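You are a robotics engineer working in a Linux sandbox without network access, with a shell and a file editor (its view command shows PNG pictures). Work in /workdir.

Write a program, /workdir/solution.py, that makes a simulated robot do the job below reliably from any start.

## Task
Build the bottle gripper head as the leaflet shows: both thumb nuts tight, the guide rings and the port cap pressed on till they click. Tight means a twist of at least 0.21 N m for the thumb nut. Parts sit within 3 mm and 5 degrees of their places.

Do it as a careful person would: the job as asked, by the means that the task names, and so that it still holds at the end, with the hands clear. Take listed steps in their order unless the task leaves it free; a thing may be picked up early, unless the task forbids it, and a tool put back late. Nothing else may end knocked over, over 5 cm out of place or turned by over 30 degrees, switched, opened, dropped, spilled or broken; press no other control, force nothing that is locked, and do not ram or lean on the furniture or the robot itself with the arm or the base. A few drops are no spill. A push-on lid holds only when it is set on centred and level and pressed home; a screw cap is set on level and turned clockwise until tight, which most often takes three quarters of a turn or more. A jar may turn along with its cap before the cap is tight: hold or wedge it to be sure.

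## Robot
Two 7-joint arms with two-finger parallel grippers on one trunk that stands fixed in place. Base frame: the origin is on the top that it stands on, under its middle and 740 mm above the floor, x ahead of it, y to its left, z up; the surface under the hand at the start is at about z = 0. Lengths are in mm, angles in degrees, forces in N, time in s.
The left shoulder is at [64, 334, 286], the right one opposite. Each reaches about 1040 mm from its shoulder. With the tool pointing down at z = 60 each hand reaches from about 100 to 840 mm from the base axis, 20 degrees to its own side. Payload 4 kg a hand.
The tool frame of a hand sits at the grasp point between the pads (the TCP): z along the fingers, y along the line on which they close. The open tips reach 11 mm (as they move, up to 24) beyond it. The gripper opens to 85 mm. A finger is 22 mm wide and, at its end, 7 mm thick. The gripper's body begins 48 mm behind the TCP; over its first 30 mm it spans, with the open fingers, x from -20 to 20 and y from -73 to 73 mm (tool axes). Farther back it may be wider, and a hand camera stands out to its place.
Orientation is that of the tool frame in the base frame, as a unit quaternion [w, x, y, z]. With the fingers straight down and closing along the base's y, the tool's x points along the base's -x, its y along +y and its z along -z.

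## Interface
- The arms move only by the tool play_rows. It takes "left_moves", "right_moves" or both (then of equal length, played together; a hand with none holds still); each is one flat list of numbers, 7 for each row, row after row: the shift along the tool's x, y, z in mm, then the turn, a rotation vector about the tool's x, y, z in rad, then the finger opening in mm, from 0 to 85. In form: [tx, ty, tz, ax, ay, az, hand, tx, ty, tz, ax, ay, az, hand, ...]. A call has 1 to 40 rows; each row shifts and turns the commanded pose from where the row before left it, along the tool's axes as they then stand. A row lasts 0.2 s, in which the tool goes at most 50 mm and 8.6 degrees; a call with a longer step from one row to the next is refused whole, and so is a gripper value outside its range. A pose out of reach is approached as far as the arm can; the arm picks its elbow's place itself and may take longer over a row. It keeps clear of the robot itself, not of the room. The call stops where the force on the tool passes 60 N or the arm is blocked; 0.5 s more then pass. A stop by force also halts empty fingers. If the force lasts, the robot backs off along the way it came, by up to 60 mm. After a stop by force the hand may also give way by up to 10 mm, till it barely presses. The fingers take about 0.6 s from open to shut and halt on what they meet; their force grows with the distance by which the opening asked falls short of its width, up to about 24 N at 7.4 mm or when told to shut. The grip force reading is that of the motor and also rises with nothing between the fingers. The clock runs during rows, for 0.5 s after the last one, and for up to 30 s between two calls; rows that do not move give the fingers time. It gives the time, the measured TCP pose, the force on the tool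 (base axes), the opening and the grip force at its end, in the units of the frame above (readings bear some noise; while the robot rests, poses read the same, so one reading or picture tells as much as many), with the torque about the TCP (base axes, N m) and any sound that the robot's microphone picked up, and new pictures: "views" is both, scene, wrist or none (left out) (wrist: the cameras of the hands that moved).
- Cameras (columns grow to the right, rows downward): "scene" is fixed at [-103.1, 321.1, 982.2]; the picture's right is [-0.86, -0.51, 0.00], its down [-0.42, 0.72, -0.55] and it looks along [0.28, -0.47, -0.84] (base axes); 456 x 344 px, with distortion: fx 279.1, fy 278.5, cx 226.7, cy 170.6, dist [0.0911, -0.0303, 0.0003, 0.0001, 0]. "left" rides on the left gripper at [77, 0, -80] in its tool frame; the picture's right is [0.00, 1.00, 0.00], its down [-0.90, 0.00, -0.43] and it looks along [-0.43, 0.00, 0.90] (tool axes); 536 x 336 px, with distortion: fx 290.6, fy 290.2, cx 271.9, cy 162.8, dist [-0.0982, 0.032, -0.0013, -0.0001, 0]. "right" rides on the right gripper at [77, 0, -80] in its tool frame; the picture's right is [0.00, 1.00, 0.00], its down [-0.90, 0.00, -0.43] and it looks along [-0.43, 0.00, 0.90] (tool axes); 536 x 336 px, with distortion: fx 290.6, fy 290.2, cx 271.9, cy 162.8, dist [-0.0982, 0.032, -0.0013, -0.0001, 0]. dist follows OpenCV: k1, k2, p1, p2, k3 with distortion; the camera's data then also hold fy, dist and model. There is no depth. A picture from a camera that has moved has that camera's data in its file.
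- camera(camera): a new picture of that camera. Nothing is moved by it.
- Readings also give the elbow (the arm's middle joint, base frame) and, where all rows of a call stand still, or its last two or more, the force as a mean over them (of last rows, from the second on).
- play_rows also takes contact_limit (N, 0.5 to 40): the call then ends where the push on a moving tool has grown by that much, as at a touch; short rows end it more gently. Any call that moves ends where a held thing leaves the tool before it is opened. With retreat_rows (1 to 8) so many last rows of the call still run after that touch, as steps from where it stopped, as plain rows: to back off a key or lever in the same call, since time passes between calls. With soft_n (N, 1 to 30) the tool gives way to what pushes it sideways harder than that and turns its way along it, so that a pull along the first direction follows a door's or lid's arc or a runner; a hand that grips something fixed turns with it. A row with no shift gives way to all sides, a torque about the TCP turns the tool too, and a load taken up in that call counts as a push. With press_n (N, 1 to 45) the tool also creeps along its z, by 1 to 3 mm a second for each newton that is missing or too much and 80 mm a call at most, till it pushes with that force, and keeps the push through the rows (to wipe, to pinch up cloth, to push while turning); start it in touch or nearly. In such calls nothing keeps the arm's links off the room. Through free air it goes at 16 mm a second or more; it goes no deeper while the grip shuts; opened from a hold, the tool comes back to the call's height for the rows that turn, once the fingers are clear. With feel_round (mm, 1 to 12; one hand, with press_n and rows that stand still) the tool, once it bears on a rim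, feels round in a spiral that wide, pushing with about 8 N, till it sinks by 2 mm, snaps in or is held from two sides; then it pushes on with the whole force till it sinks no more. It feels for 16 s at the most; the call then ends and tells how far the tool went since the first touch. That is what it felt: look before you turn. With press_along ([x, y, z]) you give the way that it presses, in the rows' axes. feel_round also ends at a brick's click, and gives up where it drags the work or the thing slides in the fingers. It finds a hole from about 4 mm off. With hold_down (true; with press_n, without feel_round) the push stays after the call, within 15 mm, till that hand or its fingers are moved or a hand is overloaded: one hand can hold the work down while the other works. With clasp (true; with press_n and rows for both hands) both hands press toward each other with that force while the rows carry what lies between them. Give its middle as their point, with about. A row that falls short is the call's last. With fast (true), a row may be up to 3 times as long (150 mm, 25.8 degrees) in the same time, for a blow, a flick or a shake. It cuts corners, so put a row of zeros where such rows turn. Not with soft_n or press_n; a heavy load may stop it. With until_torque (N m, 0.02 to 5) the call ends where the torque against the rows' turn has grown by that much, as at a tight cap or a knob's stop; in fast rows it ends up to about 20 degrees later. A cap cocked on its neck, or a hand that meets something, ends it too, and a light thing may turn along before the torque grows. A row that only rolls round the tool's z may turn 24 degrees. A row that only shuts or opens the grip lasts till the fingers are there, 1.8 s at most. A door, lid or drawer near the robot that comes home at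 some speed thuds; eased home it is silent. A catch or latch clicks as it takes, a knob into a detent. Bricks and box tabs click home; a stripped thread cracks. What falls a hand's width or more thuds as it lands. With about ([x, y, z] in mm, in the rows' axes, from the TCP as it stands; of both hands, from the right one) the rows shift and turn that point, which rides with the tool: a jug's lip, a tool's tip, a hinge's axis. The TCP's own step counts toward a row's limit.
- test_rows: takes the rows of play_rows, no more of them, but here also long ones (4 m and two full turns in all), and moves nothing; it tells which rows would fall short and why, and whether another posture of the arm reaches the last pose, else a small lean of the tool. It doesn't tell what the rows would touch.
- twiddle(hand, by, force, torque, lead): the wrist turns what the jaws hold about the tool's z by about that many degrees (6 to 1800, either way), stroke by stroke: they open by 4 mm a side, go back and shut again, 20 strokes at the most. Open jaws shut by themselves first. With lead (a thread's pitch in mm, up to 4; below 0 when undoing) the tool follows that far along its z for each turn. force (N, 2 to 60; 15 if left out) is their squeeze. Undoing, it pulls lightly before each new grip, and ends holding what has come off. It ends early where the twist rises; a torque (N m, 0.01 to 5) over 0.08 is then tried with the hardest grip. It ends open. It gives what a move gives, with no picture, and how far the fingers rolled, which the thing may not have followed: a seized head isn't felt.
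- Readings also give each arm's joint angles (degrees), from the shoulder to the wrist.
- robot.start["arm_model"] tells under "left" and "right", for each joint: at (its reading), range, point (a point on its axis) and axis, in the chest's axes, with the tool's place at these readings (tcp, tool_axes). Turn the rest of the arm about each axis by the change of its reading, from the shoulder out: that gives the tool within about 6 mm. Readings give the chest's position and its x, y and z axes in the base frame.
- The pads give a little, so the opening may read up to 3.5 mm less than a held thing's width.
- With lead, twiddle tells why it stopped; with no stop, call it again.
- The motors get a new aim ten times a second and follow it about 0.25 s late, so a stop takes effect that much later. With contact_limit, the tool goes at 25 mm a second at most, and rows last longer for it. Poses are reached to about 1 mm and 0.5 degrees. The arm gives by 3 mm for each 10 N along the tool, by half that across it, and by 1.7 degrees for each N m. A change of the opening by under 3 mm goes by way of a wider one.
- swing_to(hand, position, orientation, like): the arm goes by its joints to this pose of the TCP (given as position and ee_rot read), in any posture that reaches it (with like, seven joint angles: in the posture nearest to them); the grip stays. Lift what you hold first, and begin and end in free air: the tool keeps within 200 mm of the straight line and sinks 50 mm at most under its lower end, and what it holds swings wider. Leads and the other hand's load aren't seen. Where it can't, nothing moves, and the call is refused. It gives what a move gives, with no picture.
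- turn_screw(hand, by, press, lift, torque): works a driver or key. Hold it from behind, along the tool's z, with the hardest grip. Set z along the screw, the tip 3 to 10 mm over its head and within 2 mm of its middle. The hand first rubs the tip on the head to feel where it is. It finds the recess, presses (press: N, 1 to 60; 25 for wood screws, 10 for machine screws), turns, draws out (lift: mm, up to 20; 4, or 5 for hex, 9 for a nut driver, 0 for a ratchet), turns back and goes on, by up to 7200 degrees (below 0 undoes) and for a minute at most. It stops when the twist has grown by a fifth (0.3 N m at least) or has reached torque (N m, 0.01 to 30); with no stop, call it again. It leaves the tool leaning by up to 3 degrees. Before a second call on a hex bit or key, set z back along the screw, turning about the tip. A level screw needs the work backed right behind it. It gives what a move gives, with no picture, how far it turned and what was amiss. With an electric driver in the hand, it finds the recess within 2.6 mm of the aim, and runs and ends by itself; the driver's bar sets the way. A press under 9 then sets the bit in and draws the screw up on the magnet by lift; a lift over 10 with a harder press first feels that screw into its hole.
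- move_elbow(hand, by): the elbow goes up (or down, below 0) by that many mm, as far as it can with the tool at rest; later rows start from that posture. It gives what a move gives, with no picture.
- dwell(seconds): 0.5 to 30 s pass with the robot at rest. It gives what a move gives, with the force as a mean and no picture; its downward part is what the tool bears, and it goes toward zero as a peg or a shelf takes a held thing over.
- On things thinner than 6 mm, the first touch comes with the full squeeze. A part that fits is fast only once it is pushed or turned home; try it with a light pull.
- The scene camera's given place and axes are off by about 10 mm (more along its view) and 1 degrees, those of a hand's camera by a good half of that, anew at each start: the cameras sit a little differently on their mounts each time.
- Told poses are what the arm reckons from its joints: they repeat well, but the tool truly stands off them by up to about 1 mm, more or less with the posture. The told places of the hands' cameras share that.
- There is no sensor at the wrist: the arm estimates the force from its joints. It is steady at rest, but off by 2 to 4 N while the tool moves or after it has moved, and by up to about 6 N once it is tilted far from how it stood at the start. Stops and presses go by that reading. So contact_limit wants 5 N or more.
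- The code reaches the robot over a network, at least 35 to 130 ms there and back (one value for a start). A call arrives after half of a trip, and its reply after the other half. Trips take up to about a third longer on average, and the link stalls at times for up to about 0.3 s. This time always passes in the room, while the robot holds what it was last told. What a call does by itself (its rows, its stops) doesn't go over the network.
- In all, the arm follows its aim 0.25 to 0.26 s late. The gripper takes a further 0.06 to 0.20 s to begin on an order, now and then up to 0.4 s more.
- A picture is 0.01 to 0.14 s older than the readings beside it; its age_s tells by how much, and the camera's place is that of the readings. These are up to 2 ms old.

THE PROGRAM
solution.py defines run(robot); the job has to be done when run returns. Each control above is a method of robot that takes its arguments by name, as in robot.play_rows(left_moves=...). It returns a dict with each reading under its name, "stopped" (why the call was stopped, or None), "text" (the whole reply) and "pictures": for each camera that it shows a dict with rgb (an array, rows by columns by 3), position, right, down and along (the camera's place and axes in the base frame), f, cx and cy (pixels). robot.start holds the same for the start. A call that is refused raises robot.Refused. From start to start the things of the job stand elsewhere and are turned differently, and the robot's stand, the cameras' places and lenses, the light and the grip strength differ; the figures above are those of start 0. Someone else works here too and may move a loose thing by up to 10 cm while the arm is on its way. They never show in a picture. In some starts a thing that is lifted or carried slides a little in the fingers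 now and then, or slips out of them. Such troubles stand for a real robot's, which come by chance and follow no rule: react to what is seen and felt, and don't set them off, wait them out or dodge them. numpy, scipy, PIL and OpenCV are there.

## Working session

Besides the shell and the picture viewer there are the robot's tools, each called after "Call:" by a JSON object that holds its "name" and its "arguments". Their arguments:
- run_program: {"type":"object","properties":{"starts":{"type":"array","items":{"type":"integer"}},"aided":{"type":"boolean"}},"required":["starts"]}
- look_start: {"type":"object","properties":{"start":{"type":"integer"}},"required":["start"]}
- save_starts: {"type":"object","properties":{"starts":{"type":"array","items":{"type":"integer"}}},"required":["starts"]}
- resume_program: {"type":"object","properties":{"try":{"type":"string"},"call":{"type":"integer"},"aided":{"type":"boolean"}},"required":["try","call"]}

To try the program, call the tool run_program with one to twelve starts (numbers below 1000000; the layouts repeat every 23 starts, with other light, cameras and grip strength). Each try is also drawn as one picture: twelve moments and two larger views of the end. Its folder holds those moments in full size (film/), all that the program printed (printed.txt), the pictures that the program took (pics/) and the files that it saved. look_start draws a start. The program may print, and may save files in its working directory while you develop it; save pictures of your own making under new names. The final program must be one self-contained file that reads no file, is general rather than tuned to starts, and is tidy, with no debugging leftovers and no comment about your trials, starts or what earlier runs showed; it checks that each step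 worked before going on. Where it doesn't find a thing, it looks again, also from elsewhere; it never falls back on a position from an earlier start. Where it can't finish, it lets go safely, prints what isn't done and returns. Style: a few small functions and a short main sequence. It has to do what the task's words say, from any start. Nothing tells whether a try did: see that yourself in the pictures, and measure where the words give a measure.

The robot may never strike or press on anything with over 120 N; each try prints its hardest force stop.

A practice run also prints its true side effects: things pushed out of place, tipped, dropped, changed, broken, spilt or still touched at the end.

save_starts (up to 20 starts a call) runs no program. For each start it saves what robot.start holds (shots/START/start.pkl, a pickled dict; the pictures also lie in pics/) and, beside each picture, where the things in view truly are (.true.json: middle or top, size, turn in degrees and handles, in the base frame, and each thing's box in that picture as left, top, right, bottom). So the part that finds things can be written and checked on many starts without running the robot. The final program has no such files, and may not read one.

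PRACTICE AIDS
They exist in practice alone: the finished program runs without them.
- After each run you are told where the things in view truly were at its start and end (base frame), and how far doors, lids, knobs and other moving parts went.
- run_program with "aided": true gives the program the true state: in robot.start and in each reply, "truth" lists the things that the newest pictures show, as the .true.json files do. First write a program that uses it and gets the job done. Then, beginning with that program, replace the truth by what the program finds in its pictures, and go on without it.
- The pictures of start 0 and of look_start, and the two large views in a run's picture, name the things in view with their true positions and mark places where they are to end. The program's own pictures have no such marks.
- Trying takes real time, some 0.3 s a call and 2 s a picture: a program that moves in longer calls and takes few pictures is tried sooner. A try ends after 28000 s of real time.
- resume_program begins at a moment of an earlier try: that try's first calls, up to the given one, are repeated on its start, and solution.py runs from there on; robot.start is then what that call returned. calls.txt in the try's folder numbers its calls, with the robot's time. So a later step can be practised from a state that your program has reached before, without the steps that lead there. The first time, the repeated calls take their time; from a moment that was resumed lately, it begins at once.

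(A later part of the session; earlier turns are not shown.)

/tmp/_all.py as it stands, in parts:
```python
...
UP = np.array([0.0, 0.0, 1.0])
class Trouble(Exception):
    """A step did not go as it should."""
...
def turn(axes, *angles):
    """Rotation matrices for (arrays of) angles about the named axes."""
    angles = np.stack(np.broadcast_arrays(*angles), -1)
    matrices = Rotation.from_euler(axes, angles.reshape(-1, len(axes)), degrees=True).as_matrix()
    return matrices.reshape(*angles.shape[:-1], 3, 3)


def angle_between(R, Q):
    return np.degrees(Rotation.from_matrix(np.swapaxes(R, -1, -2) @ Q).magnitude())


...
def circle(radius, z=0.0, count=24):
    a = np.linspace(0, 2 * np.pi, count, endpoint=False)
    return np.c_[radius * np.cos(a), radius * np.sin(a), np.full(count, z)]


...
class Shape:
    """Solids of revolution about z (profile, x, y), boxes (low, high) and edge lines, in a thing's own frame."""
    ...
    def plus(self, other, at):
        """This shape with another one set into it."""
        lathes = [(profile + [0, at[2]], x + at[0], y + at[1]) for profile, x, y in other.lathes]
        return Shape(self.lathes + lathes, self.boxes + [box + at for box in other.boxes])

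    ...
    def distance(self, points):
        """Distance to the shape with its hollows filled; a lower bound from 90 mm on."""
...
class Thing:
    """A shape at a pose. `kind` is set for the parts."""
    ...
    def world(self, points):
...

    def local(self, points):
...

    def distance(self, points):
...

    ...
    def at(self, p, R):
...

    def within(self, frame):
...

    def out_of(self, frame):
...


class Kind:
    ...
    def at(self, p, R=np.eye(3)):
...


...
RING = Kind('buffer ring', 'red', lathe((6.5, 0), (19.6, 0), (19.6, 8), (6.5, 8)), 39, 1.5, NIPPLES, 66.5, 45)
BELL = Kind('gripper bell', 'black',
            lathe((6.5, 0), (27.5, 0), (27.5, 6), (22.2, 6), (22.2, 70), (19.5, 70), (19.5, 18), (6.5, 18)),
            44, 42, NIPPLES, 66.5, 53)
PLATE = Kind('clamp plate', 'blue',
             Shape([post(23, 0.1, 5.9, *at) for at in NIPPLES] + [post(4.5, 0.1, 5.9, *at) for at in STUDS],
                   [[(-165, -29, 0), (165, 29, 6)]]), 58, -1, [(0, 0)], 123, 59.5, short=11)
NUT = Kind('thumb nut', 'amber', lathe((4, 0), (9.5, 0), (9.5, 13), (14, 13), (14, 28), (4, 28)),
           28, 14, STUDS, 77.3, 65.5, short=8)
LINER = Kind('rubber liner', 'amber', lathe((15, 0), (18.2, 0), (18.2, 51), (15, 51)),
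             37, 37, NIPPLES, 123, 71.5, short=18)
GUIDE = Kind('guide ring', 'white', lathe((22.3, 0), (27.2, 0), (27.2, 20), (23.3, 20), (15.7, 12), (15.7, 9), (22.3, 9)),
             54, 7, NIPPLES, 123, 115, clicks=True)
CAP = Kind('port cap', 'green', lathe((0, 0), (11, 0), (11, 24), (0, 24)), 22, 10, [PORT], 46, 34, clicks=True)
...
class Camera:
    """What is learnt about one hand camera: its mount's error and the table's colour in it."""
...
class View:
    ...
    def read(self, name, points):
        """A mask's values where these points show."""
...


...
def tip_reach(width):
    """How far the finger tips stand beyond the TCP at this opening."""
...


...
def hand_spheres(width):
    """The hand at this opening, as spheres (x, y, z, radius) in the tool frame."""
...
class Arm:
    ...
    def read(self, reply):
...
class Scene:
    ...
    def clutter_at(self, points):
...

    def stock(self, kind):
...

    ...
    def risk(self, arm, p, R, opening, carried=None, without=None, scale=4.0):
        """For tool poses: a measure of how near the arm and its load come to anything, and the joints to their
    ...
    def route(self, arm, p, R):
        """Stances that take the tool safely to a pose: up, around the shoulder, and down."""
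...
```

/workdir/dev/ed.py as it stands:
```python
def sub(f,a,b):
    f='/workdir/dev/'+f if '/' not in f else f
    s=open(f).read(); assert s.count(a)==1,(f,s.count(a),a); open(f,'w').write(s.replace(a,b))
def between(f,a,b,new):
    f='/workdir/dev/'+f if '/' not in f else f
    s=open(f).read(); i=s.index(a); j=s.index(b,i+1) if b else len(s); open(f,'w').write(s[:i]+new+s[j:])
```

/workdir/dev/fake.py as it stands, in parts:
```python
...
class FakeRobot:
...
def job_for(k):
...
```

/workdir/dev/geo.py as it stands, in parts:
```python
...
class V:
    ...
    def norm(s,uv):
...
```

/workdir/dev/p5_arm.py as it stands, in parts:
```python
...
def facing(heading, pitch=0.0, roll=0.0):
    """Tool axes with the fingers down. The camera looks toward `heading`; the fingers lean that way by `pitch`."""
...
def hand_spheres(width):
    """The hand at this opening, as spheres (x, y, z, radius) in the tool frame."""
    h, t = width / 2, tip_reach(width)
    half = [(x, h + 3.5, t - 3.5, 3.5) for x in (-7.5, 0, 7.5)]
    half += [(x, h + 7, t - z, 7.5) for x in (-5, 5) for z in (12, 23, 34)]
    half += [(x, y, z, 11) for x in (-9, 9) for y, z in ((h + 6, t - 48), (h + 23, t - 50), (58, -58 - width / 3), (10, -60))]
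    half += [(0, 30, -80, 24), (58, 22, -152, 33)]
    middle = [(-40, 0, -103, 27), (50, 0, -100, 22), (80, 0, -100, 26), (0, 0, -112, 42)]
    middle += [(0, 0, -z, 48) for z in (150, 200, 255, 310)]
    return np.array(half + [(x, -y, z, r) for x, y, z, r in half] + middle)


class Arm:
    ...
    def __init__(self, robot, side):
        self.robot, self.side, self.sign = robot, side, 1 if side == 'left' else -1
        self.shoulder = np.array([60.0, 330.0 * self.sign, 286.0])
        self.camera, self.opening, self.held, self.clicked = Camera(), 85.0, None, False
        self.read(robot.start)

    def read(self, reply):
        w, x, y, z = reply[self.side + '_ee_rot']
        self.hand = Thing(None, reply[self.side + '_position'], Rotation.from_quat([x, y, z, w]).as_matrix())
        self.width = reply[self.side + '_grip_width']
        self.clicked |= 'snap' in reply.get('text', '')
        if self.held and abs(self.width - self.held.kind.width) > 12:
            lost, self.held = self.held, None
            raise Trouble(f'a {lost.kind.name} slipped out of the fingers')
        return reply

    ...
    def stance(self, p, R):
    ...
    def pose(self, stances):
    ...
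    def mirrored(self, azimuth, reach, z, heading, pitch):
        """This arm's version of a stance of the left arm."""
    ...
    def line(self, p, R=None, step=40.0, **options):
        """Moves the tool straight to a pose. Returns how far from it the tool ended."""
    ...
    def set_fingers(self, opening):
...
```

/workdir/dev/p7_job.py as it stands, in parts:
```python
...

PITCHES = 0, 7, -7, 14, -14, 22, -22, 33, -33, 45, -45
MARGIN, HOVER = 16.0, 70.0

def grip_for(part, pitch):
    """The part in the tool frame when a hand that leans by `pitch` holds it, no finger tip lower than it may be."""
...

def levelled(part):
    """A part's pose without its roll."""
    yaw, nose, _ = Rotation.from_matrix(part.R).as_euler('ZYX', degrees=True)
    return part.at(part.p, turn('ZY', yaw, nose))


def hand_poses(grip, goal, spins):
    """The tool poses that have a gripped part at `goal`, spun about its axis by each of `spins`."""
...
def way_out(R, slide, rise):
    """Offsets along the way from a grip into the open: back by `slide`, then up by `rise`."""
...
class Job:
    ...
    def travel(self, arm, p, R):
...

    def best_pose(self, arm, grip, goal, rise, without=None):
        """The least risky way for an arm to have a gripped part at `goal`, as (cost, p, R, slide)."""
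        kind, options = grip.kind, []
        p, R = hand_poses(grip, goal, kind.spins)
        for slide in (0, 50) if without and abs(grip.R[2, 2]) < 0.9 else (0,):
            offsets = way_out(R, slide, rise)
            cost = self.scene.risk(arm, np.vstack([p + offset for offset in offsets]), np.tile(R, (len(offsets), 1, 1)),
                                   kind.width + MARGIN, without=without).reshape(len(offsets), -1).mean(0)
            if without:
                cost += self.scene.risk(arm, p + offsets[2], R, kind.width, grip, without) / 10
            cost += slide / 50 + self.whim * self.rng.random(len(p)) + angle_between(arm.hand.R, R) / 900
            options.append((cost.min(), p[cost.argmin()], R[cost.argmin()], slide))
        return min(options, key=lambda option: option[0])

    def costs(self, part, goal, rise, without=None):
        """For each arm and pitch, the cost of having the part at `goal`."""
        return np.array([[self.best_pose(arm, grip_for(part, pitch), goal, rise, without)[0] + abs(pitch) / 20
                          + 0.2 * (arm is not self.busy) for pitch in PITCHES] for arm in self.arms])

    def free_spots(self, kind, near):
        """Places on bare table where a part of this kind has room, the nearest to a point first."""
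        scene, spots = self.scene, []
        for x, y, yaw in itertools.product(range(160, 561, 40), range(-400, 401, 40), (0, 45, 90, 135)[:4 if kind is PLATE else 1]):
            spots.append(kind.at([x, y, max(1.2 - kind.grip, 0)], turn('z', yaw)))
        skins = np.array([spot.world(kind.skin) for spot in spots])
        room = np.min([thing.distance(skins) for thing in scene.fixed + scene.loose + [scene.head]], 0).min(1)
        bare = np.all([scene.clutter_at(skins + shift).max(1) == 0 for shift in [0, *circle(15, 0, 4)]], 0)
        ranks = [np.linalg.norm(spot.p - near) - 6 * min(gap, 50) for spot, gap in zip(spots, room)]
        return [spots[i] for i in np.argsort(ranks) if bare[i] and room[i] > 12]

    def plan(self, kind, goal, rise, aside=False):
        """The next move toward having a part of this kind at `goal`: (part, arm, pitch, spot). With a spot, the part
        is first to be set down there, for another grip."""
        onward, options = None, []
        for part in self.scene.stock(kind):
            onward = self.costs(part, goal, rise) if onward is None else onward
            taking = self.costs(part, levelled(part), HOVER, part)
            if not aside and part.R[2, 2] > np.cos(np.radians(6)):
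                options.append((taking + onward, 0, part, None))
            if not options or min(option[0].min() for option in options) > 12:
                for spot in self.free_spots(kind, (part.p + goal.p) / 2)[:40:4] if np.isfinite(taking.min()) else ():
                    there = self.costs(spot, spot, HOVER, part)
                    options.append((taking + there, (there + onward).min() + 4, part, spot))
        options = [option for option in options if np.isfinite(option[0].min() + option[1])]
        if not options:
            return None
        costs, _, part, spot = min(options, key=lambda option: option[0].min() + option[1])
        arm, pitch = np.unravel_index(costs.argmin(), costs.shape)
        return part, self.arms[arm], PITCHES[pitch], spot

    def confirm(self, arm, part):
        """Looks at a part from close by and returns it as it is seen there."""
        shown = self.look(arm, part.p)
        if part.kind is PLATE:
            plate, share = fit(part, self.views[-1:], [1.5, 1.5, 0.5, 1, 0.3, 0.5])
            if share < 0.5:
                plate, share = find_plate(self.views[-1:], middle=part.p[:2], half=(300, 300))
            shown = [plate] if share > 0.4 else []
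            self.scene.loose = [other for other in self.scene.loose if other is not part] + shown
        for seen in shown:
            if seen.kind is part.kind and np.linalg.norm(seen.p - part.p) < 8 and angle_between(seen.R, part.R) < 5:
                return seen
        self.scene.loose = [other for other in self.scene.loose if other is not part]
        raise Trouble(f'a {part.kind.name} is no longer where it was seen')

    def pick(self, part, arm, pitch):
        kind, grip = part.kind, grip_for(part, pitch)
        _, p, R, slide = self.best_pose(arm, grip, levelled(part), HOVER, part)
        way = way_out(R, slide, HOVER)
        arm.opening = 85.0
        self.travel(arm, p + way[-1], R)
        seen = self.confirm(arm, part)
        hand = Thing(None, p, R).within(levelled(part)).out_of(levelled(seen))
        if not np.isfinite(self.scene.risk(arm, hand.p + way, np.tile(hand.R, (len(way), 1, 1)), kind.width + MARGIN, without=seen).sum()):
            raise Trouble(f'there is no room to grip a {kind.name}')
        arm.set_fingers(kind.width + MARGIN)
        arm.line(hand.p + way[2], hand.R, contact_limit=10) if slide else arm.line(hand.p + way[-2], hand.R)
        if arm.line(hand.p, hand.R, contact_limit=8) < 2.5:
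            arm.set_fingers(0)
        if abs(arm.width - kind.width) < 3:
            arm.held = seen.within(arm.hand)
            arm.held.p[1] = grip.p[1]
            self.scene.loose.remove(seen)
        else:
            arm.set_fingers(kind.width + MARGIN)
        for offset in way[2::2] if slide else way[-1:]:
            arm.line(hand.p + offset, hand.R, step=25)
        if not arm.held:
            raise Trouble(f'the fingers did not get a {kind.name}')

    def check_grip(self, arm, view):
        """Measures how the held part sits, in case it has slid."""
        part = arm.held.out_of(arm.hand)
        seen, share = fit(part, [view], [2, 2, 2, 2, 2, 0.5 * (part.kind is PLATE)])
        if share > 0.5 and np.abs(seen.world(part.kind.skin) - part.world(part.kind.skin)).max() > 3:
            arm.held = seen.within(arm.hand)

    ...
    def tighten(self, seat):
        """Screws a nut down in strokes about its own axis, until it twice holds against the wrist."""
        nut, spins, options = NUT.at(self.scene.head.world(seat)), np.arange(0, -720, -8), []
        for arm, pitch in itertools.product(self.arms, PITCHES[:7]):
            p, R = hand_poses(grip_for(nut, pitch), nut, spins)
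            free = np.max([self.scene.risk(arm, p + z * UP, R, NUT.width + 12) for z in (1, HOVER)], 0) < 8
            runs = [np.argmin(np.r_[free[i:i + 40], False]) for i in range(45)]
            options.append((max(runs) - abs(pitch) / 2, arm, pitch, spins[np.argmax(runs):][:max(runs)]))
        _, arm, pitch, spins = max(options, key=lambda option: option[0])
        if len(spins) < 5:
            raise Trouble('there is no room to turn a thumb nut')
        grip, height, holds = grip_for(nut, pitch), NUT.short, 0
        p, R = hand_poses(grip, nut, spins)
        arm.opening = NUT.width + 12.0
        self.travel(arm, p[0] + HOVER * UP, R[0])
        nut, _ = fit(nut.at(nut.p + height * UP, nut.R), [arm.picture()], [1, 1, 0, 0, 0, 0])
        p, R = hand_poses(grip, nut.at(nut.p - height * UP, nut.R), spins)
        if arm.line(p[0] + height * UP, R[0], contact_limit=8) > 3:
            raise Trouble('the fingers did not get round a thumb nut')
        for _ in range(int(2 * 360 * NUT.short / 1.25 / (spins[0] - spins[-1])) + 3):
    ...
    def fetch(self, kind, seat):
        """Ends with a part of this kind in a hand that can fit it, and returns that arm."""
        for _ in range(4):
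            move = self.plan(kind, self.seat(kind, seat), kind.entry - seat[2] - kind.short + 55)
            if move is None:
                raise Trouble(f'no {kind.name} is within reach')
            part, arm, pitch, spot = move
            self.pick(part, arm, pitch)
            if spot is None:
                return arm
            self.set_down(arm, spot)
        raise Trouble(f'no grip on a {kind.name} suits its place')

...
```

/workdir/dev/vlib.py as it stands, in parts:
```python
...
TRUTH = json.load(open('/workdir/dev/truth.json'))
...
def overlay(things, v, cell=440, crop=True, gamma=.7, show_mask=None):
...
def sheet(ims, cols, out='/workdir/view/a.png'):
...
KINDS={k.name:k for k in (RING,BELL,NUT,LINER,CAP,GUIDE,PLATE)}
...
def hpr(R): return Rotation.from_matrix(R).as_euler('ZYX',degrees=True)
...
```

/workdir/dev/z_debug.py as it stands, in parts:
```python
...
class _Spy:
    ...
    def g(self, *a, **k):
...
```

```bash
cd /workdir; python3 - <<'E'
exec(open('/workdir/dev/ed.py').read())
sub('p7_job.py',"+ abs(pitch) / 20\n","+ (pitch / 20) ** 2\n")
sub('p7_job.py',"for option in options) > 12:","for option in options) > 6:")
sub('p7_job.py',"(there + onward).min() + 4,","(there + onward).min() + 3,")
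E
cat > /tmp/s3.py <<'E'
exec(open('dev/vlib.py').read()); exec(open('dev/fake.py').read())
np.set_printoptions(precision=1)
def upto(job,last):
    for kind in (RING,BELL,PLATE,NUT,LINER,GUIDE,CAP):
        if kind is last: return
        job.scene.loose=[p for p in job.scene.loose if p.kind is not kind]
        for seat in kind.seats: job.scene.head.shape=job.scene.head.shape.plus(kind.shape,seat)
job=job_for(2); upto(job,PLATE); part=job.scene.stock(PLATE)[0]; print(part.p,hpr(part.R))
print(job.costs(part,levelled(part),HOVER,part)); print(job.costs(part,job.seat(PLATE,PLATE.seats[0]),110)); sp=job.free_spots(PLATE,part.p); print([(s.p,hpr(s.R)[0]) for s in sp[:10]],len(sp))
print([(p.kind.name,p.p[:2].round()) for p in job.scene.loose])
im=np.dstack([255-job.scene.clutter*3]*3).astype(np.uint8)[::-1,::-1]
job=job_for(9); upto(job,GUIDE)
for part in job.scene.stock(GUIDE): print(part.p); print(job.costs(part,levelled(part),HOVER,part))
print(job.costs(part,job.seat(GUIDE,GUIDE.seats[2]),60))
print([(p.kind.name,p.p[:2].round()) for p in job.scene.loose], job.scene.fixed[1].p,hpr(job.scene.fixed[1].R))
im2=np.dstack([255-job.scene.clutter*3]*3).astype(np.uint8)[::-1,::-1]
sheet([cv2.resize(i,None,fx=3,fy=3,interpolation=0) for i in (im,im2)],2)
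E
python3 /tmp/s3.py
```

```text
[ 350.  -177.5    8. ] [80.3 -2.7 -0.7]
[[inf inf inf inf inf inf inf inf inf inf inf]
 [inf inf inf inf inf inf inf inf inf inf inf]]
[[0.7 0.9 0.8 1.2 1.2 1.9 2.  inf 3.9 inf inf]
 [inf inf inf 2.  2.1 2.4 2.4 inf 3.8 inf inf]]
[(array([240. ,   0. ,   2.2]), np.float64(45.00000000000001)), (array([280. ,  40. ,   2.2]), np.float64(45.00000000000001)), (array([200. ,   0. ,   2.2]), np.float64(45.00000000000001)), (array([160. , -40. ,   2.2]), np.float64(45.00000000000001)), (array([240. ,  40. ,   2.2]), np.float64(45.00000000000001)), (array([360. ,  80. ,   2.2]), np.float64(0.0)), (array([320. ,  80. ,   2.2]), np.float64(0.0)), (array([320. ,  80. ,   2.2]), np.float64(45.00000000000001)), (array([280. ,  80. ,   2.2]), np.float64(45.00000000000001)), (array([280. ,  80. ,   2.2]), np.float64(0.0))] 133
[('clamp plate', array([ 350., -178.])), ('port cap', array([ 428., -511.])), ('thumb nut', array([ 382., -380.])), ('rubber liner', array([ 197., -381.])), ('thumb nut', array([ 118., -493.])), ('guide ring', array([  15., -657.])), ('rubber liner', array([ 351., -670.])), ('guide ring', array([ 119., -691.])), ('rubber liner', array([ 180., -771.])), ('guide ring', array([ 136., -223.]))]
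[ 166.7 -313.2    0. ]
[[inf inf inf inf inf 1.8 inf 3.4 4.4 6.  6.1]
 [inf inf inf inf inf inf inf 3.3 inf 5.2 inf]]
[199.7 244.6   0. ]
[[inf inf inf inf inf inf inf inf inf inf inf]
 [inf inf inf inf inf inf inf inf inf inf inf]]
[  42.6 -143.7    0. ]
[[0.2 0.4 0.3 0.8 0.7 1.6 1.5 3.2 3.2 5.7 5.7]
 [inf inf inf 2.  inf 1.7 inf 3.  inf 5.4 inf]]
[[0.3 0.4 0.4 0.8 0.8 1.5 1.6 3.1 3.2 5.4 5.6]
 [0.1 0.2 0.2 0.6 0.6 1.3 1.3 3.  3.  5.5 5.6]]
[('port cap', array([312., 191.])), ('guide ring', array([ 167., -313.])), ('guide ring', array([200., 245.])), ('guide ring', array([  43., -144.]))] [487.6 193.4   0. ] [-92.   0.   0.]
```

View /workdir/view/a.png

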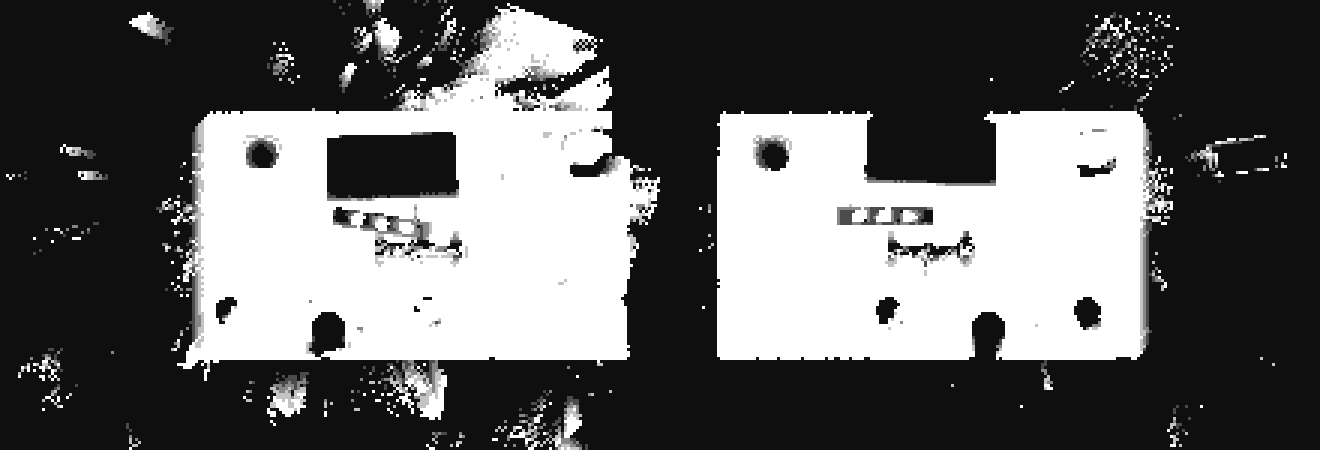

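```bash
cd /workdir; python3 - <<'E'
exec(open('/workdir/dev/ed.py').read())
sub('p7_job.py',"MARGIN, HOVER = 16.0, 70.0","MARGIN, HOVER = 10.0, 70.0")
sub('p5_arm.py',"""    half += [(x, y, z, 11) for x in (-9, 9) for y, z in ((h + 6, t - 48), (h + 23, t - 50), (58, -58 - width / 3), (10, -60))]
""","""    half += [(x, y, z, 10.5) for x in (-9.5, 9.5)
             for y, z in ((h + 6, t - 47), (h + 23, t - 52), (58, -58 - width / 3), (10, -59))]
""")
E
cat > /tmp/s4.py <<'E'
exec(open('dev/vlib.py').read()); exec(open('dev/fake.py').read())
np.set_printoptions(precision=1)
for k in map(int,sys.argv[1:]):
    job=job_for(k); sc=job.scene; allp=list(sc.loose)
    for o in TRUTH[str(k)]:
        if o['name'] in KINDS and not any(np.hypot(*(p.p[:2]-o['centre'][:2]))<10 for p in allp): allp.append(KINDS[o['name']].at([*o['centre'][:2],0]))
    sc.loose=list(allp); bare={id(p):job.costs(p,levelled(p),HOVER,p) for p in allp}; out=[]
    for kind in (RING,BELL,PLATE,NUT,LINER,GUIDE,CAP):
        for seat in kind.seats[:-1]: sc.head.shape=sc.head.shape.plus(kind.shape,seat)
        for p in sc.stock(kind):
            c=job.costs(p,levelled(p),HOVER,p)
            if c.min()>2.5: out.append(f'{kind.name}{p.p[:2].round()} head{sc.head.local(p.p)[:2].round()} now {c.min():.1f}/{PITCHES[c.min(0).argmin()]} bare {bare[id(p)].min():.1f}/{PITCHES[bare[id(p)].min(0).argmin()]}')
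        sc.head.shape=sc.head.shape.plus(kind.shape,kind.seats[-1]); sc.loose=[p for p in sc.loose if p.kind is not kind]
    print(k,out,flush=True)
E
export OMP_NUM_THREADS=1; python3 /tmp/s4.py 0 2 4 6 8 10 12 14 16 18 20 22 > /tmp/o1 2>&1 & python3 /tmp/s4.py 1 3 5 7 9 11 13 15 17 19 21 > /tmp/o2 2>&1; wait; cat /tmp/o1 /tmp/o2
cat > /tmp/s5.py <<'E'
exec(open('dev/vlib.py').read()); exec(open('dev/fake.py').read())
job=job_for(9); g=[p for p in job.scene.stock(GUIDE) if abs(p.p[1]-245)<9][0]
vs=[v for v in job.views if v.read('open',g.p)]
sheet([overlay([g.at(g.p,g.R),Thing(Shape(lines=[[(-70,-70,1),(-69,-70,1)],[(70,70,1),(69,70,1)],[(70,-70,1),(69,-70,1)],[(-70,70,1),(-69,70,1)]]),g.p)],v,330) for v in vs[:8]],4)
E
python3 /tmp/s5.py
```

```text
0 ['port cap[ 311. -168.] head[-32.  44.] now 5.1/33 bare 2.9/-7']
2 ['clamp plate[ 350. -178.] head[-121.   85.] now 8.1/33 bare inf/0']
4 ['clamp plate[353. 285.] head[-85.  88.] now 6.9/33 bare 7.1/33']
6 []
8 ['buffer ring[211.  90.] head[-188.  125.] now inf/0 bare inf/0', 'gripper bell[-119.   11.] head[-519.   47.] now 6.7/33 bare 6.7/33', 'rubber liner[870.  54.] head[470.  88.] now 3.0/-33 bare 3.0/-33']
10 []
12 ['rubber liner[  52. -234.] head[ 134. -214.] now 3.4/33 bare 3.4/33', 'rubber liner[   9. -448.] head[ 349. -256.] now 2.6/22 bare 2.6/22']
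14 []
16 ['guide ring[  63. -434.] head[ 134. -201.] now 3.4/33 bare 3.4/33']
18 []
20 []
22 ['buffer ring[284.  75.] head[-175.  119.] now inf/0 bare inf/0', 'guide ring[ -65. -356.] head[ 256. -230.] now 3.2/33 bare 3.2/33']
1 []
3 []
5 ['gripper bell[ -6. 426.] head[-176. -221.] now 3.2/33 bare 3.2/33']
7 ['buffer ring[884.  23.] head[-483.   13.] now 3.0/-33 bare 3.0/-33', 'thumb nut[407.  -9.] head[-7. 45.] now 4.7/-33 bare 2.2/7', 'rubber liner[-95. -55.] head[496.  89.] now 2.9/7 bare 2.9/7', 'guide ring[123. 255.] head[ 277. -220.] now 3.8/33 bare 3.8/33']
9 ['guide ring[200. 245.] head[-45. -65.] now inf/0 bare inf/0', 'port cap[312. 191.] head[ 8. 47.] now 3.5/22 bare 1.5/-7']
11 []
13 ['clamp plate[351. 246.] head[-145.   87.] now 8.3/33 bare 8.3/33', 'thumb nut[205.  61.] head[ 40. -59.] now 7.8/-45 bare 7.3/-45']
15 ['guide ring[  93. -442.] head[ 243. -171.] now 3.2/33 bare 3.2/33']
17 ['gripper bell[150. 425.] head[-425. -115.] now 2.5/22 bare 2.5/22']
19 ['gripper bell[138. 412.] head[-212. -126.] now 3.2/33 bare 3.2/33']
21 []
```

View /workdir/view/a.png

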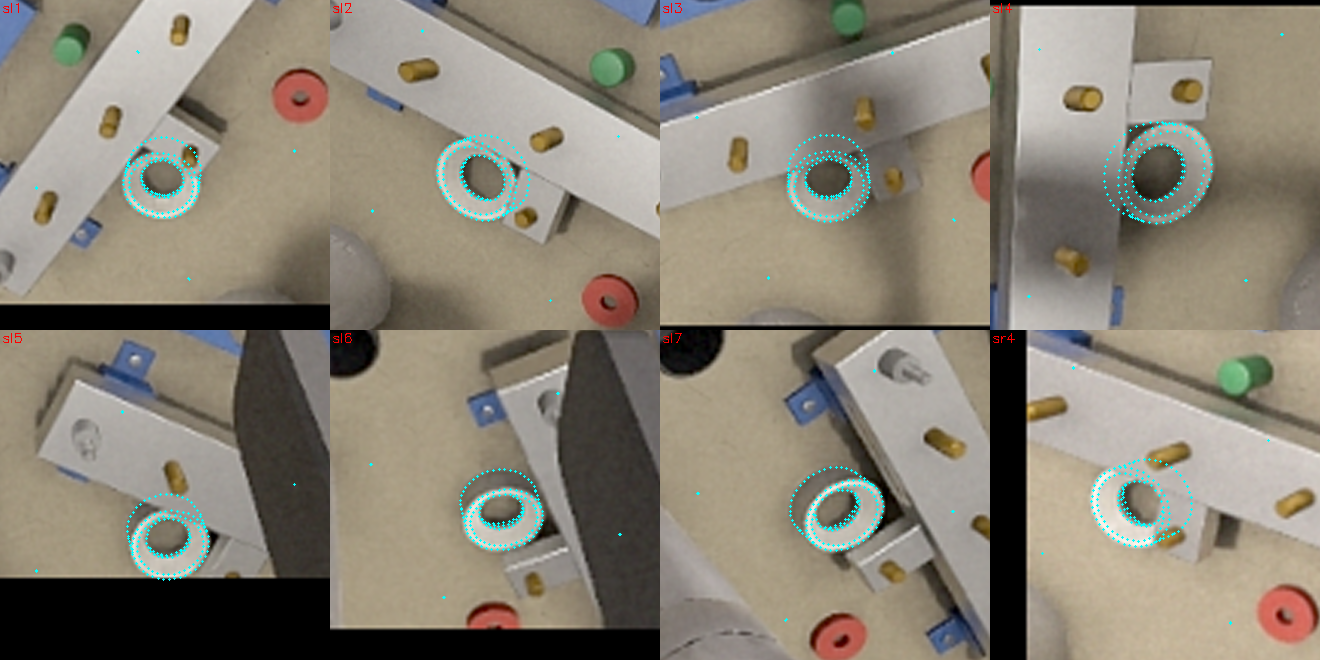

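```bash
cd /workdir; python3 - <<'E'
exec(open('/workdir/dev/ed.py').read())
between('p7_job.py',"PITCHES = 0","def levelled",'''MARGIN, HOVER = 10.0, 70.0


def grips(part, plain):
    """Ways to hold a part, as (cost, the part in the tool frame). The plain ones are central and lean little."""
    kind, found = part.kind, []
    offsets = {PLATE: [(41, 0), (-41, 0)], GUIDE: [(7.5, 0), (-7.5, 0), (0, 19.2), (0, -19.2)]}.get(kind, [(7.5, 0), (-7.5, 0)])
    for pitch in (0, 7, -7, 14, -14, 22, -22) + (() if plain else (33, -33, 45, -45)):
        R, lean = facing(0, pitch).T, np.radians(pitch)
        height = max(kind.grip, 1.2 - max(part.p[2], 0)) + 11 * abs(np.sin(lean))
        for extra, (x, y) in enumerate([(np.clip(pitch / 2, -5, 5), 0)] + ([] if plain else offsets)):
            if kind is PLATE or height - x * np.tan(lean) < kind.height - 4:
                tips = tip_reach(kind.width - 2 * abs(y)) * UP
                found.append(((pitch / 20) ** 2 + min(extra, 1), kind.at(tips - R @ [x, y, height], R)))
    return found


def grip_width(grip):
    """The opening of a grip: across the part, or, off its middle, across its wall."""
    return grip.kind.width - 2 * abs(grip.p[1])


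''')
between('p7_job.py',"    def best_pose(","    def free_spots",'''    def best_pose(self, arm, grip, goal, rise, without=None):
        """The least risky way for an arm to have a gripped part at `goal`, as (cost, p, R, slide)."""
        width, options = grip_width(grip), []
        p, R = hand_poses(grip, goal, grip.kind.spins)
        for slide in (0, 50) if without and abs(grip.R[2, 2]) < 0.9 else (0,):
            offsets = way_out(R, slide, rise)
            cost = self.scene.risk(arm, np.vstack([p + offset for offset in offsets]), np.tile(R, (len(offsets), 1, 1)),
                                   width + MARGIN, without=without).reshape(len(offsets), -1).mean(0)
            if without:
                cost += self.scene.risk(arm, p + offsets[2], R, width, grip, without) / 10
            cost += slide / 50 + self.whim * self.rng.random(len(p)) + angle_between(arm.hand.R, R) / 900
            options.append((cost.min(), p[cost.argmin()], R[cost.argmin()], slide))
        return min(options, key=lambda option: option[0])

    def costs(self, choices, goal, rise, without=None):
        """For each arm and grip, the cost of having the part at `goal`."""
        return np.array([[cost / 2 + self.best_pose(arm, grip, goal, rise, without)[0] + 0.2 * (arm is not self.busy)
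                          for cost, grip in choices] for arm in self.arms])

''')
between('p7_job.py',"    def plan(","    def confirm(",'''    def plan(self, parts, goal, rise):
        """The next move toward having one of these parts at `goal`: (part, arm, grip, spot). With a spot, the part
        is first to be set down there, for another grip. Without a goal, it is only to be moved aside."""
        options = []
        for plain, relay in ((True, False), (False, False), (False, True)):
            if min((option[0] for option in options), default=np.inf) < 3 + 2 * relay:
                break
            for part in parts:
                choices = grips(part, plain)
                taking = self.costs(choices, levelled(part), HOVER, part)
                onward = self.costs(choices, goal, rise) if goal else 0 * taking
                ways = [(taking + onward, None)] if goal and part.R[2, 2] > np.cos(np.radians(6)) else []
                for spot in self.free_spots(part, goal or part) if relay and np.isfinite(taking.min()) else ():
                    there = self.costs(choices, spot, HOVER, part)
                    ways.append((taking + there + 2 + ((there + onward).min() if goal else 0), spot))
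                for costs, spot in ways:
                    arm, choice = np.unravel_index(costs.argmin(), costs.shape)
                    options.append((costs.min(), part, self.arms[arm], choices[choice][1], spot))
        cost, *move = min(options, key=lambda option: option[0], default=[np.inf])
        return move if np.isfinite(cost) else None

''')
between('p7_job.py',"    def free_spots(","    def plan(",'''    def free_spots(self, part, goal):
        """A few places on bare table, between a part and its goal, where the part has room."""
        scene, kind, chosen = self.scene, part.kind, []
        spots = [kind.at([x, y, max(1.2 - kind.grip, 0)], turn('z', yaw)) for x in range(160, 561, 40)
                 for y in range(-400, 401, 40) for yaw in ((0, 45, 90, 135) if kind is PLATE else (0,))]
        skins = np.array([spot.world(kind.skin) for spot in spots])
        room = np.min([thing.distance(skins) for thing in scene.fixed + scene.loose + [scene.head]], 0).min(1)
        bare = np.all([scene.clutter_at(skins + shift).max(1) == 0 for shift in [0, *circle(15, 0, 4)]], 0)
        ranks = [np.linalg.norm(spot.p - (part.p + goal.p) / 2) - 6 * min(gap, 50) for spot, gap in zip(spots, room)]
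        for i in np.argsort(ranks):
            if bare[i] and room[i] > 12 and all(np.linalg.norm(spots[i].p - other.p) > 110 for other in chosen):
                chosen.append(spots[i])
        return chosen[:5]

''')
between('p7_job.py',"    def pick(","    def check_grip(",'''    def pick(self, part, arm, grip):
        kind, width = part.kind, grip_width(grip)
        _, p, R, slide = self.best_pose(arm, grip, levelled(part), HOVER, part)
        way = way_out(R, slide, HOVER)
        arm.opening = 85.0
        self.travel(arm, p + way[-1], R)
        seen = self.confirm(arm, part)
        hand = Thing(None, p, R).within(levelled(part)).out_of(levelled(seen))
        if np.isinf(self.scene.risk(arm, hand.p + way, np.tile(hand.R, (len(way), 1, 1)), width + MARGIN, without=seen)).any():
            raise Trouble(f'there is no room to grip a {kind.name}')
        arm.set_fingers(width + MARGIN)
        arm.line(hand.p + way[2 if slide else 3], hand.R, contact_limit=10)
        if arm.line(hand.p, hand.R, contact_limit=8) < 2.5:
            arm.set_fingers(0)
        if abs(arm.width - width) < 3:
            arm.held = seen.within(arm.hand)
            arm.held.p[1] = grip.p[1]
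            self.scene.loose.remove(seen)
        else:
            arm.set_fingers(width + MARGIN)
        for offset in way[2::2] if slide else way[-1:]:
            arm.line(hand.p + offset, hand.R, step=25)
        if not arm.held:
            raise Trouble(f'the fingers did not get a {kind.name}')

''')
sub('p7_job.py',"""        for arm, pitch in itertools.product(self.arms, PITCHES[:7]):
            p, R = hand_poses(grip_for(nut, pitch), nut, spins)
""","""        for arm, (cost, grip) in itertools.product(self.arms, grips(nut, True)):
            p, R = hand_poses(grip, nut, spins)
""")
sub('p7_job.py',"max(runs) - abs(pitch) / 2, arm, pitch,","max(runs) - 10 * np.sqrt(cost) + 3 * (arm is self.busy), arm, grip,")
sub('p7_job.py',"_, arm, pitch, spins = max","_, arm, grip, spins = max")
sub('p7_job.py',"grip, height, holds = grip_for(nut, pitch), NUT.short, 0","height, holds = NUT.short, 0")
sub('p7_job.py',"move = self.plan(kind, self.seat","move = self.plan(self.scene.stock(kind), self.seat")
sub('p7_job.py',"""            part, arm, pitch, spot = move
            self.pick(part, arm, pitch)
""","""            part, arm, grip, spot = move
            self.pick(part, arm, grip)
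""")
sub('p5_arm.py',"        self.width = reply[self.side + '_grip_width']\n","        before, self.width = self.width, reply[self.side + '_grip_width']\n")
sub('p5_arm.py',"if self.held and abs(self.width - self.held.kind.width) > 12:","if self.held and self.width < before - 8:")
sub('p5_arm.py',"self.camera, self.opening, self.held, self.clicked = Camera(), 85.0, None, False","self.camera, self.opening, self.width, self.held, self.clicked = Camera(), 85.0, 85.0, None, False")
E
cat > /tmp/s2.py <<'E'
exec(open('dev/vlib.py').read()); exec(open('dev/fake.py').read())
def gname(g):
    pitch=round(np.degrees(np.arcsin(g.R.T[0,2]))); x,y,_=g.R.T@(tip_reach(grip_width(g))*UP-g.p)
    return f'{pitch or ""}'+('' if abs(x)<5.1 else 'x')+('' if abs(y)<1 else 'w')
for k in map(int,sys.argv[1:]):
    job=job_for(k); sc=job.scene; out=[]; t0=time.time()
    for o in TRUTH[str(k)]:
        if o['name'] in KINDS and not any(np.hypot(*(p.p[:2]-o['centre'][:2]))<10 for p in sc.loose): sc.loose.append(KINDS[o['name']].at([*o['centre'][:2],0]))
    def go(arm,p,R):
        if job.busy is not arm:
            b=job.busy; q=b.pose(b.mirrored(90,360,400,180,0)); sc.route(b,*q); b.hand=Thing(None,*q); job.busy=arm
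        try: sc.route(arm,p,R)
        except Trouble: out.append(f'NOWAY{arm.stance(arm.hand.p,arm.hand.R).round()}->{arm.stance(p,R).round()}')
        arm.hand=Thing(None,p,R)
    for kind in (RING,BELL,PLATE,NUT,LINER,GUIDE,CAP):
        for seat in kind.seats:
            s=kind.name.split()[0][:3]
            try:
              for leg in range(3):
                rise=kind.entry-seat[2]-kind.short+55
                mv=job.plan(sc.stock(kind),job.seat(kind,seat),rise)
                if mv is None: s+=':NONE'; break
                part,arm,grip,spot=mv
                c,p,R,slide=job.best_pose(arm,grip,levelled(part),HOVER,part); arm.opening=85.; arm.width=85.; go(arm,p+way_out(R,slide,HOVER)[-1],R)
                sc.loose.remove(part); arm.held=grip; arm.opening=0; arm.width=grip_width(grip)
                c2,p,R,_=job.best_pose(arm,grip,spot or job.seat(kind,seat),HOVER if spot else rise); go(arm,p+(HOVER if spot else rise)*UP,R); arm.held=None
                s+=f':{arm.side[0]}{gname(grip)}{"s" if slide else ""}({c:.0f},{c2:.0f})'
                if spot is None: break
                sc.loose.append(spot.at(spot.p*[1,1,0],spot.R))
            except Trouble as e: s+=':'+str(e); arm.held=None
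            sc.head.shape=sc.head.shape.plus(kind.shape,seat)
            import re
            if not re.fullmatch(r'\w+:[lr]-?(7|14|22)?\([01],[01]\)',s): out.append(s)
    print(k,'%.0fs'%(time.time()-t0),' '.join(out),flush=True)
E
export OMP_NUM_THREADS=1; timeout 570 python3 /tmp/s2.py 0 2 4 6 8 10 12 14 16 18 20 22 > /tmp/o1 2>&1 & timeout 570 python3 /tmp/s2.py 1 3 5 7 9 11 13 15 17 19 21 > /tmp/o2 2>&1; wait; cat /tmp/o1 /tmp/o2
```

```text
0 25s cla:r(1,0):r-7(0,1) por:l14x(1,0)
2 45s cla:r33xs(5,1) NOWAY[ 90. 360. 400. 180.  -0.   0.]->[-73. 703. 132. 103. -14.   0.] NOWAY[-73. 703. 132. 103. -14.   0.]->[-73. 667. 240. 173. -14.  -0.] rub:l-14x(1,0) por:r(0,0):l(0,1)
4 21s cla:l33s(4,0):l7(0,1)
6 41s cla:l(1,0):l(0,1) por:r14(1,0):l(0,0)
8 43s buf:NONE NOWAY[-47. 498. 186. 277.  -0.   0.]->[-103.  562.  136.   63.  -14.    0.] NOWAY[-103.  562.  136.   63.  -14.    0.]->[-49. 503. 188.  39. -14.   0.] NOWAY[-49. 503. 188.  39. -14.   0.]->[-159.  319.  140.  279.  -33.    0.] gri:l-33xs(3,0) rub:l-33(0,0)
10 17s cla:r(2,1) NOWAY[ 90. 360. 400. 180.  -0.   0.]->[-72. 697. 133. 282.  22.   0.]
12 26s NOWAY[ 51. 366. 187.  79.   7.   0.]->[ 73. 713. 137.  77.  22.   0.] cla:r(1,0):r(0,1) rub:l22x(0,0) NOWAY[ 90. 360. 400. 180.  -0.   0.]->[-77. 713. 100. 317.  14.   0.] NOWAY[-77. 713. 100. 317.  14.   0.]->[-63. 489. 208. 324.  14.   0.]
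14 27s cla:r(1,0):r-7(0,1) por:r22x(0,2)
16 39s gui:r33(1,0) por:r(0,0):l(0,1)
18 17s cla:l7(2,1)
20 24s cla:l(2,0):l(0,1)
22 29s buf:NONE gui:r33(0,0)
1 18s cla:r(2,1)
3 19s cla:r(2,1) NOWAY[100. 330. 450. 130.  -5.   0.]->[-76. 704. 110. 316.  14.   0.] NOWAY[-76. 704. 110. 316.  14.   0.]->[-66. 548. 173. 326.  14.   0.]
5 32s gri:l33(0,0) por:l45(0,1)
7 30s buf:r-33x(0,1) thu:l14x(1,0) rub:r7x(1,0) gui:l33(1,0)
9 29s NOWAY[-90. 360. 400. 180.  -0.   0.]->[ 83. 479. 104. 337.  22.   0.] gui:r22w(1,1) por:r22x(0,1)
11 22s cla:r(2,0):r(0,1)
13 26s cla:l-33s(6,1) thu:r14x(1,0)
15 31s cla:l(1,0):l(0,1) gui:r33(0,0) NOWAY[ 90. 360. 400. 180.  -0.   0.]->[-77. 715. 106. 287.   7.   0.] NOWAY[-77. 715. 106. 287.   7.   0.]->[-78. 534. 137.  68.   7.   0.]
17 20s NOWAY[-64. 460. 238.  64.  -0.   0.]->[-76. 706.  98. 126.  -0.   0.] NOWAY[-76. 706.  98. 126.  -0.   0.]->[-58. 388. 206. 108.  -0.   0.]
19 23s gri:l33(0,0)
21 18s 
```

```bash
cd /workdir; cat > /tmp/s6.py <<'E'
exec(open('dev/vlib.py').read()); exec(open('dev/fake.py').read())
np.set_printoptions(precision=1)
ims=[]
for k in range(23):
    job=job_for(k); sc=job.scene; part=sc.stock(PLATE)[0]; w=part.within(sc.head)
    edges=sc.head.local(part.world([[0,-29,0],[0,29,0]])); edges=edges[np.argsort(np.abs(edges[:,1]))]
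    if k in (2,4,13,0,6,11,12,14,15,20,7): print(k,'plate in head',w.p,hpr(w.R),'near edge',edges[0],'far',edges[1])
    if k not in (2,4,13): continue
    for kind in (RING,BELL):
        for seat in kind.seats: sc.head.shape=sc.head.shape.plus(kind.shape,seat)
    sc.loose=[p for p in sc.loose if p.kind not in (RING,BELL)]
    for c,g in grips(part,False)[:9]:
        p,R=hand_poses(g,levelled(part),PLATE.spins); s=hand_spheres(68)
        for i in (0,1):
            cen=p[i]+s[:,:3]@R[i].T; d=np.array([t.distance(cen)-s[:,3] for t in [sc.head]+sc.fixed+[q for q in sc.loose if q is not part]]); a,b=np.unravel_index(d.argmin(),d.shape)
            print('   ',round(c,1),g.p,'gap %.1f'%d.min(),'thing',a,'sphere',s[b],end='')
        print()
    vs=sorted([v for v in job.views if v.read('open',part.p)],key=lambda v:np.linalg.norm(v.eye-part.p))
    ims+= [overlay([part],v,400) for v in vs[:3]]
sheet(ims,3)
E
python3 /tmp/s6.py
```

```text
0 plate in head [-172.8  130.    12. ] [-179.7    1.9   11.2] near edge [-172.8  101.6   17.7] far [-172.7  158.5    6.4]
2 plate in head [-121.    84.7    8. ] [170.3  -2.7  -0.7] near edge [-125.9   56.1    7.7] far [-116.1  113.3    8.4]
    0.0 [ 0.   0.  18.8] gap 5.3 thing 0 sphere [ 7.5 37.5 13.6  3.5]    0.0 [ 0.   0.  18.8] gap 5.3 thing 0 sphere [ -7.5 -37.5  13.6   3.5]
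    1.0 [41.   0.  18.8] gap 7.9 thing 0 sphere [  9.5  57.  -34.9  10.5]    1.0 [41.   0.  18.8] gap -13.5 thing 0 sphere [ -9.5 -58.  -80.7  10.5]
    1.0 [-41.    0.   18.8] gap -13.5 thing 0 sphere [  9.5  58.  -80.7  10.5]    1.0 [-41.    0.   18.8] gap 7.9 thing 0 sphere [ -9.5 -57.  -34.9  10.5]
    0.1 [ 3.5  0.  19.7] gap 2.3 thing 0 sphere [  9.5  58.  -80.7  10.5]    0.1 [ 3.5  0.  19.7] gap 5.5 thing 0 sphere [ -5.  -41.    5.1   7.5]
    1.1 [40.7  0.  15.1] gap 7.2 thing 0 sphere [  9.5  57.  -34.9  10.5]    1.1 [40.7  0.  15.1] gap -11.9 thing 0 sphere [ -9.5 -57.  -34.9  10.5]
    1.1 [-40.7   0.   25.1] gap -13.4 thing 0 sphere [ -9.5  58.  -80.7  10.5]    1.1 [-40.7   0.   25.1] gap 10.5 thing 0 sphere [ -9.5 -57.  -34.9  10.5]
    0.1 [-3.5  0.  19.7] gap 5.5 thing 0 sphere [ 5.  41.   5.1  7.5]    0.1 [-3.5  0.  19.7] gap 2.3 thing 0 sphere [ -9.5 -58.  -80.7  10.5]
    1.1 [40.7  0.  25.1] gap 10.5 thing 0 sphere [  9.5  57.  -34.9  10.5]    1.1 [40.7  0.  25.1] gap -13.4 thing 0 sphere [  9.5 -58.  -80.7  10.5]
    1.1 [-40.7   0.   15.1] gap -11.9 thing 0 sphere [  9.5  57.  -34.9  10.5]    1.1 [-40.7   0.   15.1] gap 7.2 thing 0 sphere [ -9.5 -57.  -34.9  10.5]
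4 plate in head [-84.9  87.8  11.8] [167.7  -2.2 -10.2] near edge [-91.1  59.9   6.7] far [-78.6 115.6  17. ]
    0.0 [ 0.   0.  18.8] gap -4.4 thing 0 sphere [  9.5  58.  -80.7  10.5]    0.0 [ 0.   0.  18.8] gap -4.4 thing 0 sphere [ -9.5 -58.  -80.7  10.5]
    1.0 [41.   0.  18.8] gap 11.3 thing 0 sphere [ 7.5 37.5 13.6  3.5]    1.0 [41.   0.  18.8] gap -4.3 thing 0 sphere [  9.5 -57.  -34.9  10.5]
    1.0 [-41.    0.   18.8] gap -4.3 thing 0 sphere [ -9.5  57.  -34.9  10.5]    1.0 [-41.    0.   18.8] gap 11.3 thing 0 sphere [ -7.5 -37.5  13.6   3.5]
    0.1 [ 3.5  0.  19.7] gap -5.4 thing 0 sphere [  9.5  58.  -80.7  10.5]    0.1 [ 3.5  0.  19.7] gap -1.8 thing 0 sphere [ -9.5 -57.  -34.9  10.5]
    1.1 [40.7  0.  15.1] gap 11.6 thing 0 sphere [ 7.5 37.5 13.6  3.5]    1.1 [40.7  0.  15.1] gap -5.4 thing 0 sphere [  9.5 -58.  -80.7  10.5]
    1.1 [-40.7   0.   25.1] gap -0.8 thing 0 sphere [ -9.5  57.  -34.9  10.5]    1.1 [-40.7   0.   25.1] gap 13.4 thing 0 sphere [  0.  -37.5  13.6   3.5]
    0.1 [-3.5  0.  19.7] gap -1.8 thing 0 sphere [  9.5  57.  -34.9  10.5]    0.1 [-3.5  0.  19.7] gap -5.4 thing 0 sphere [ -9.5 -58.  -80.7  10.5]
    1.1 [40.7  0.  25.1] gap 13.4 thing 0 sphere [ 0.  37.5 13.6  3.5]    1.1 [40.7  0.  25.1] gap -0.8 thing 0 sphere [  9.5 -57.  -34.9  10.5]
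    1.1 [-40.7   0.   15.1] gap -5.4 thing 0 sphere [ -9.5  58.  -80.7  10.5]    1.1 [-40.7   0.   15.1] gap 11.6 thing 0 sphere [ -7.5 -37.5  13.6   3.5]
6 plate in head [-139.8  151.8   12.5] [176.4   1.2  19.2] near edge [-141.7  124.5   22. ] far [-137.9  179.1    3. ]
7 plate in head [-43.2 136.7  11.7] [178.5   4.2   1. ] near edge [-43.9 107.7  12.2] far [-42.4 165.7  11.2]
11 plate in head [-70.2  94.1   8.4] [173.3   0.2 -19.6] near edge [-73.4  66.9  -1.3] far [-67.  121.2  18.2]
12 plate in head [-100.7  162.7    8.4] [176.4   0.7  15.4] near edge [-102.5  134.8   16.1] far [-98.8 190.6   0.7]
13 plate in head [-145.4   87.2    9.5] [166.7  -3.   -0.9] near edge [-152.1   59.     9.1] far [-138.7  115.4   10. ]
    0.0 [ 0.   0.  18.8] gap 7.1 thing 0 sphere [  9.5  57.  -34.9  10.5]    0.0 [ 0.   0.  18.8] gap 7.1 thing 0 sphere [ -9.5 -57.  -34.9  10.5]
    1.0 [41.   0.  18.8] gap 18.5 thing 0 sphere [  9.5  57.  -34.9  10.5]    1.0 [41.   0.  18.8] gap -6.6 thing 0 sphere [ -9.5 -57.  -34.9  10.5]
    1.0 [-41.    0.   18.8] gap -6.6 thing 0 sphere [  9.5  57.  -34.9  10.5]    1.0 [-41.    0.   18.8] gap 18.5 thing 0 sphere [ -9.5 -57.  -34.9  10.5]
    0.1 [ 3.5  0.  19.7] gap 6.7 thing 0 sphere [  9.5  57.  -34.9  10.5]    0.1 [ 3.5  0.  19.7] gap 8.1 thing 0 sphere [ -5.  -41.    5.1   7.5]
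    1.1 [40.7  0.  15.1] gap 13.8 thing 0 sphere [  9.5  57.  -34.9  10.5]    1.1 [40.7  0.  15.1] gap -0.5 thing 0 sphere [ -5.  -41.    5.1   7.5]
    1.1 [-40.7   0.   25.1] gap -14.3 thing 0 sphere [  9.5  58.  -80.7  10.5]    1.1 [-40.7   0.   25.1] gap 25.1 thing 0 sphere [ -9.5 -57.  -34.9  10.5]
    0.1 [-3.5  0.  19.7] gap 8.1 thing 0 sphere [ 5.  41.   5.1  7.5]    0.1 [-3.5  0.  19.7] gap 6.7 thing 0 sphere [ -9.5 -57.  -34.9  10.5]
    1.1 [40.7  0.  25.1] gap 25.1 thing 0 sphere [  9.5  57.  -34.9  10.5]    1.1 [40.7  0.  25.1] gap -14.3 thing 0 sphere [ -9.5 -58.  -80.7  10.5]
    1.1 [-40.7   0.   15.1] gap -0.5 thing 0 sphere [ 5.  41.   5.1  7.5]    1.1 [-40.7   0.   15.1] gap 13.8 thing 0 sphere [ -9.5 -57.  -34.9  10.5]
14 plate in head [-152.9  160.4   11.2] [171.9   1.7  13.3] near edge [-157.1  132.5   17.9] far [-148.8  188.3    4.5]
15 plate in head [-83.4 106.   11.1] [172.6  -2.1 -10.7] near edge [-87.2  77.7   5.7] far [-79.5 134.2  16.5]
20 plate in head [-86.  142.6  10.7] [-178.3   -1.5   12.2] near edge [-85.  114.3  16.8] far [-87.  170.9   4.5]
```

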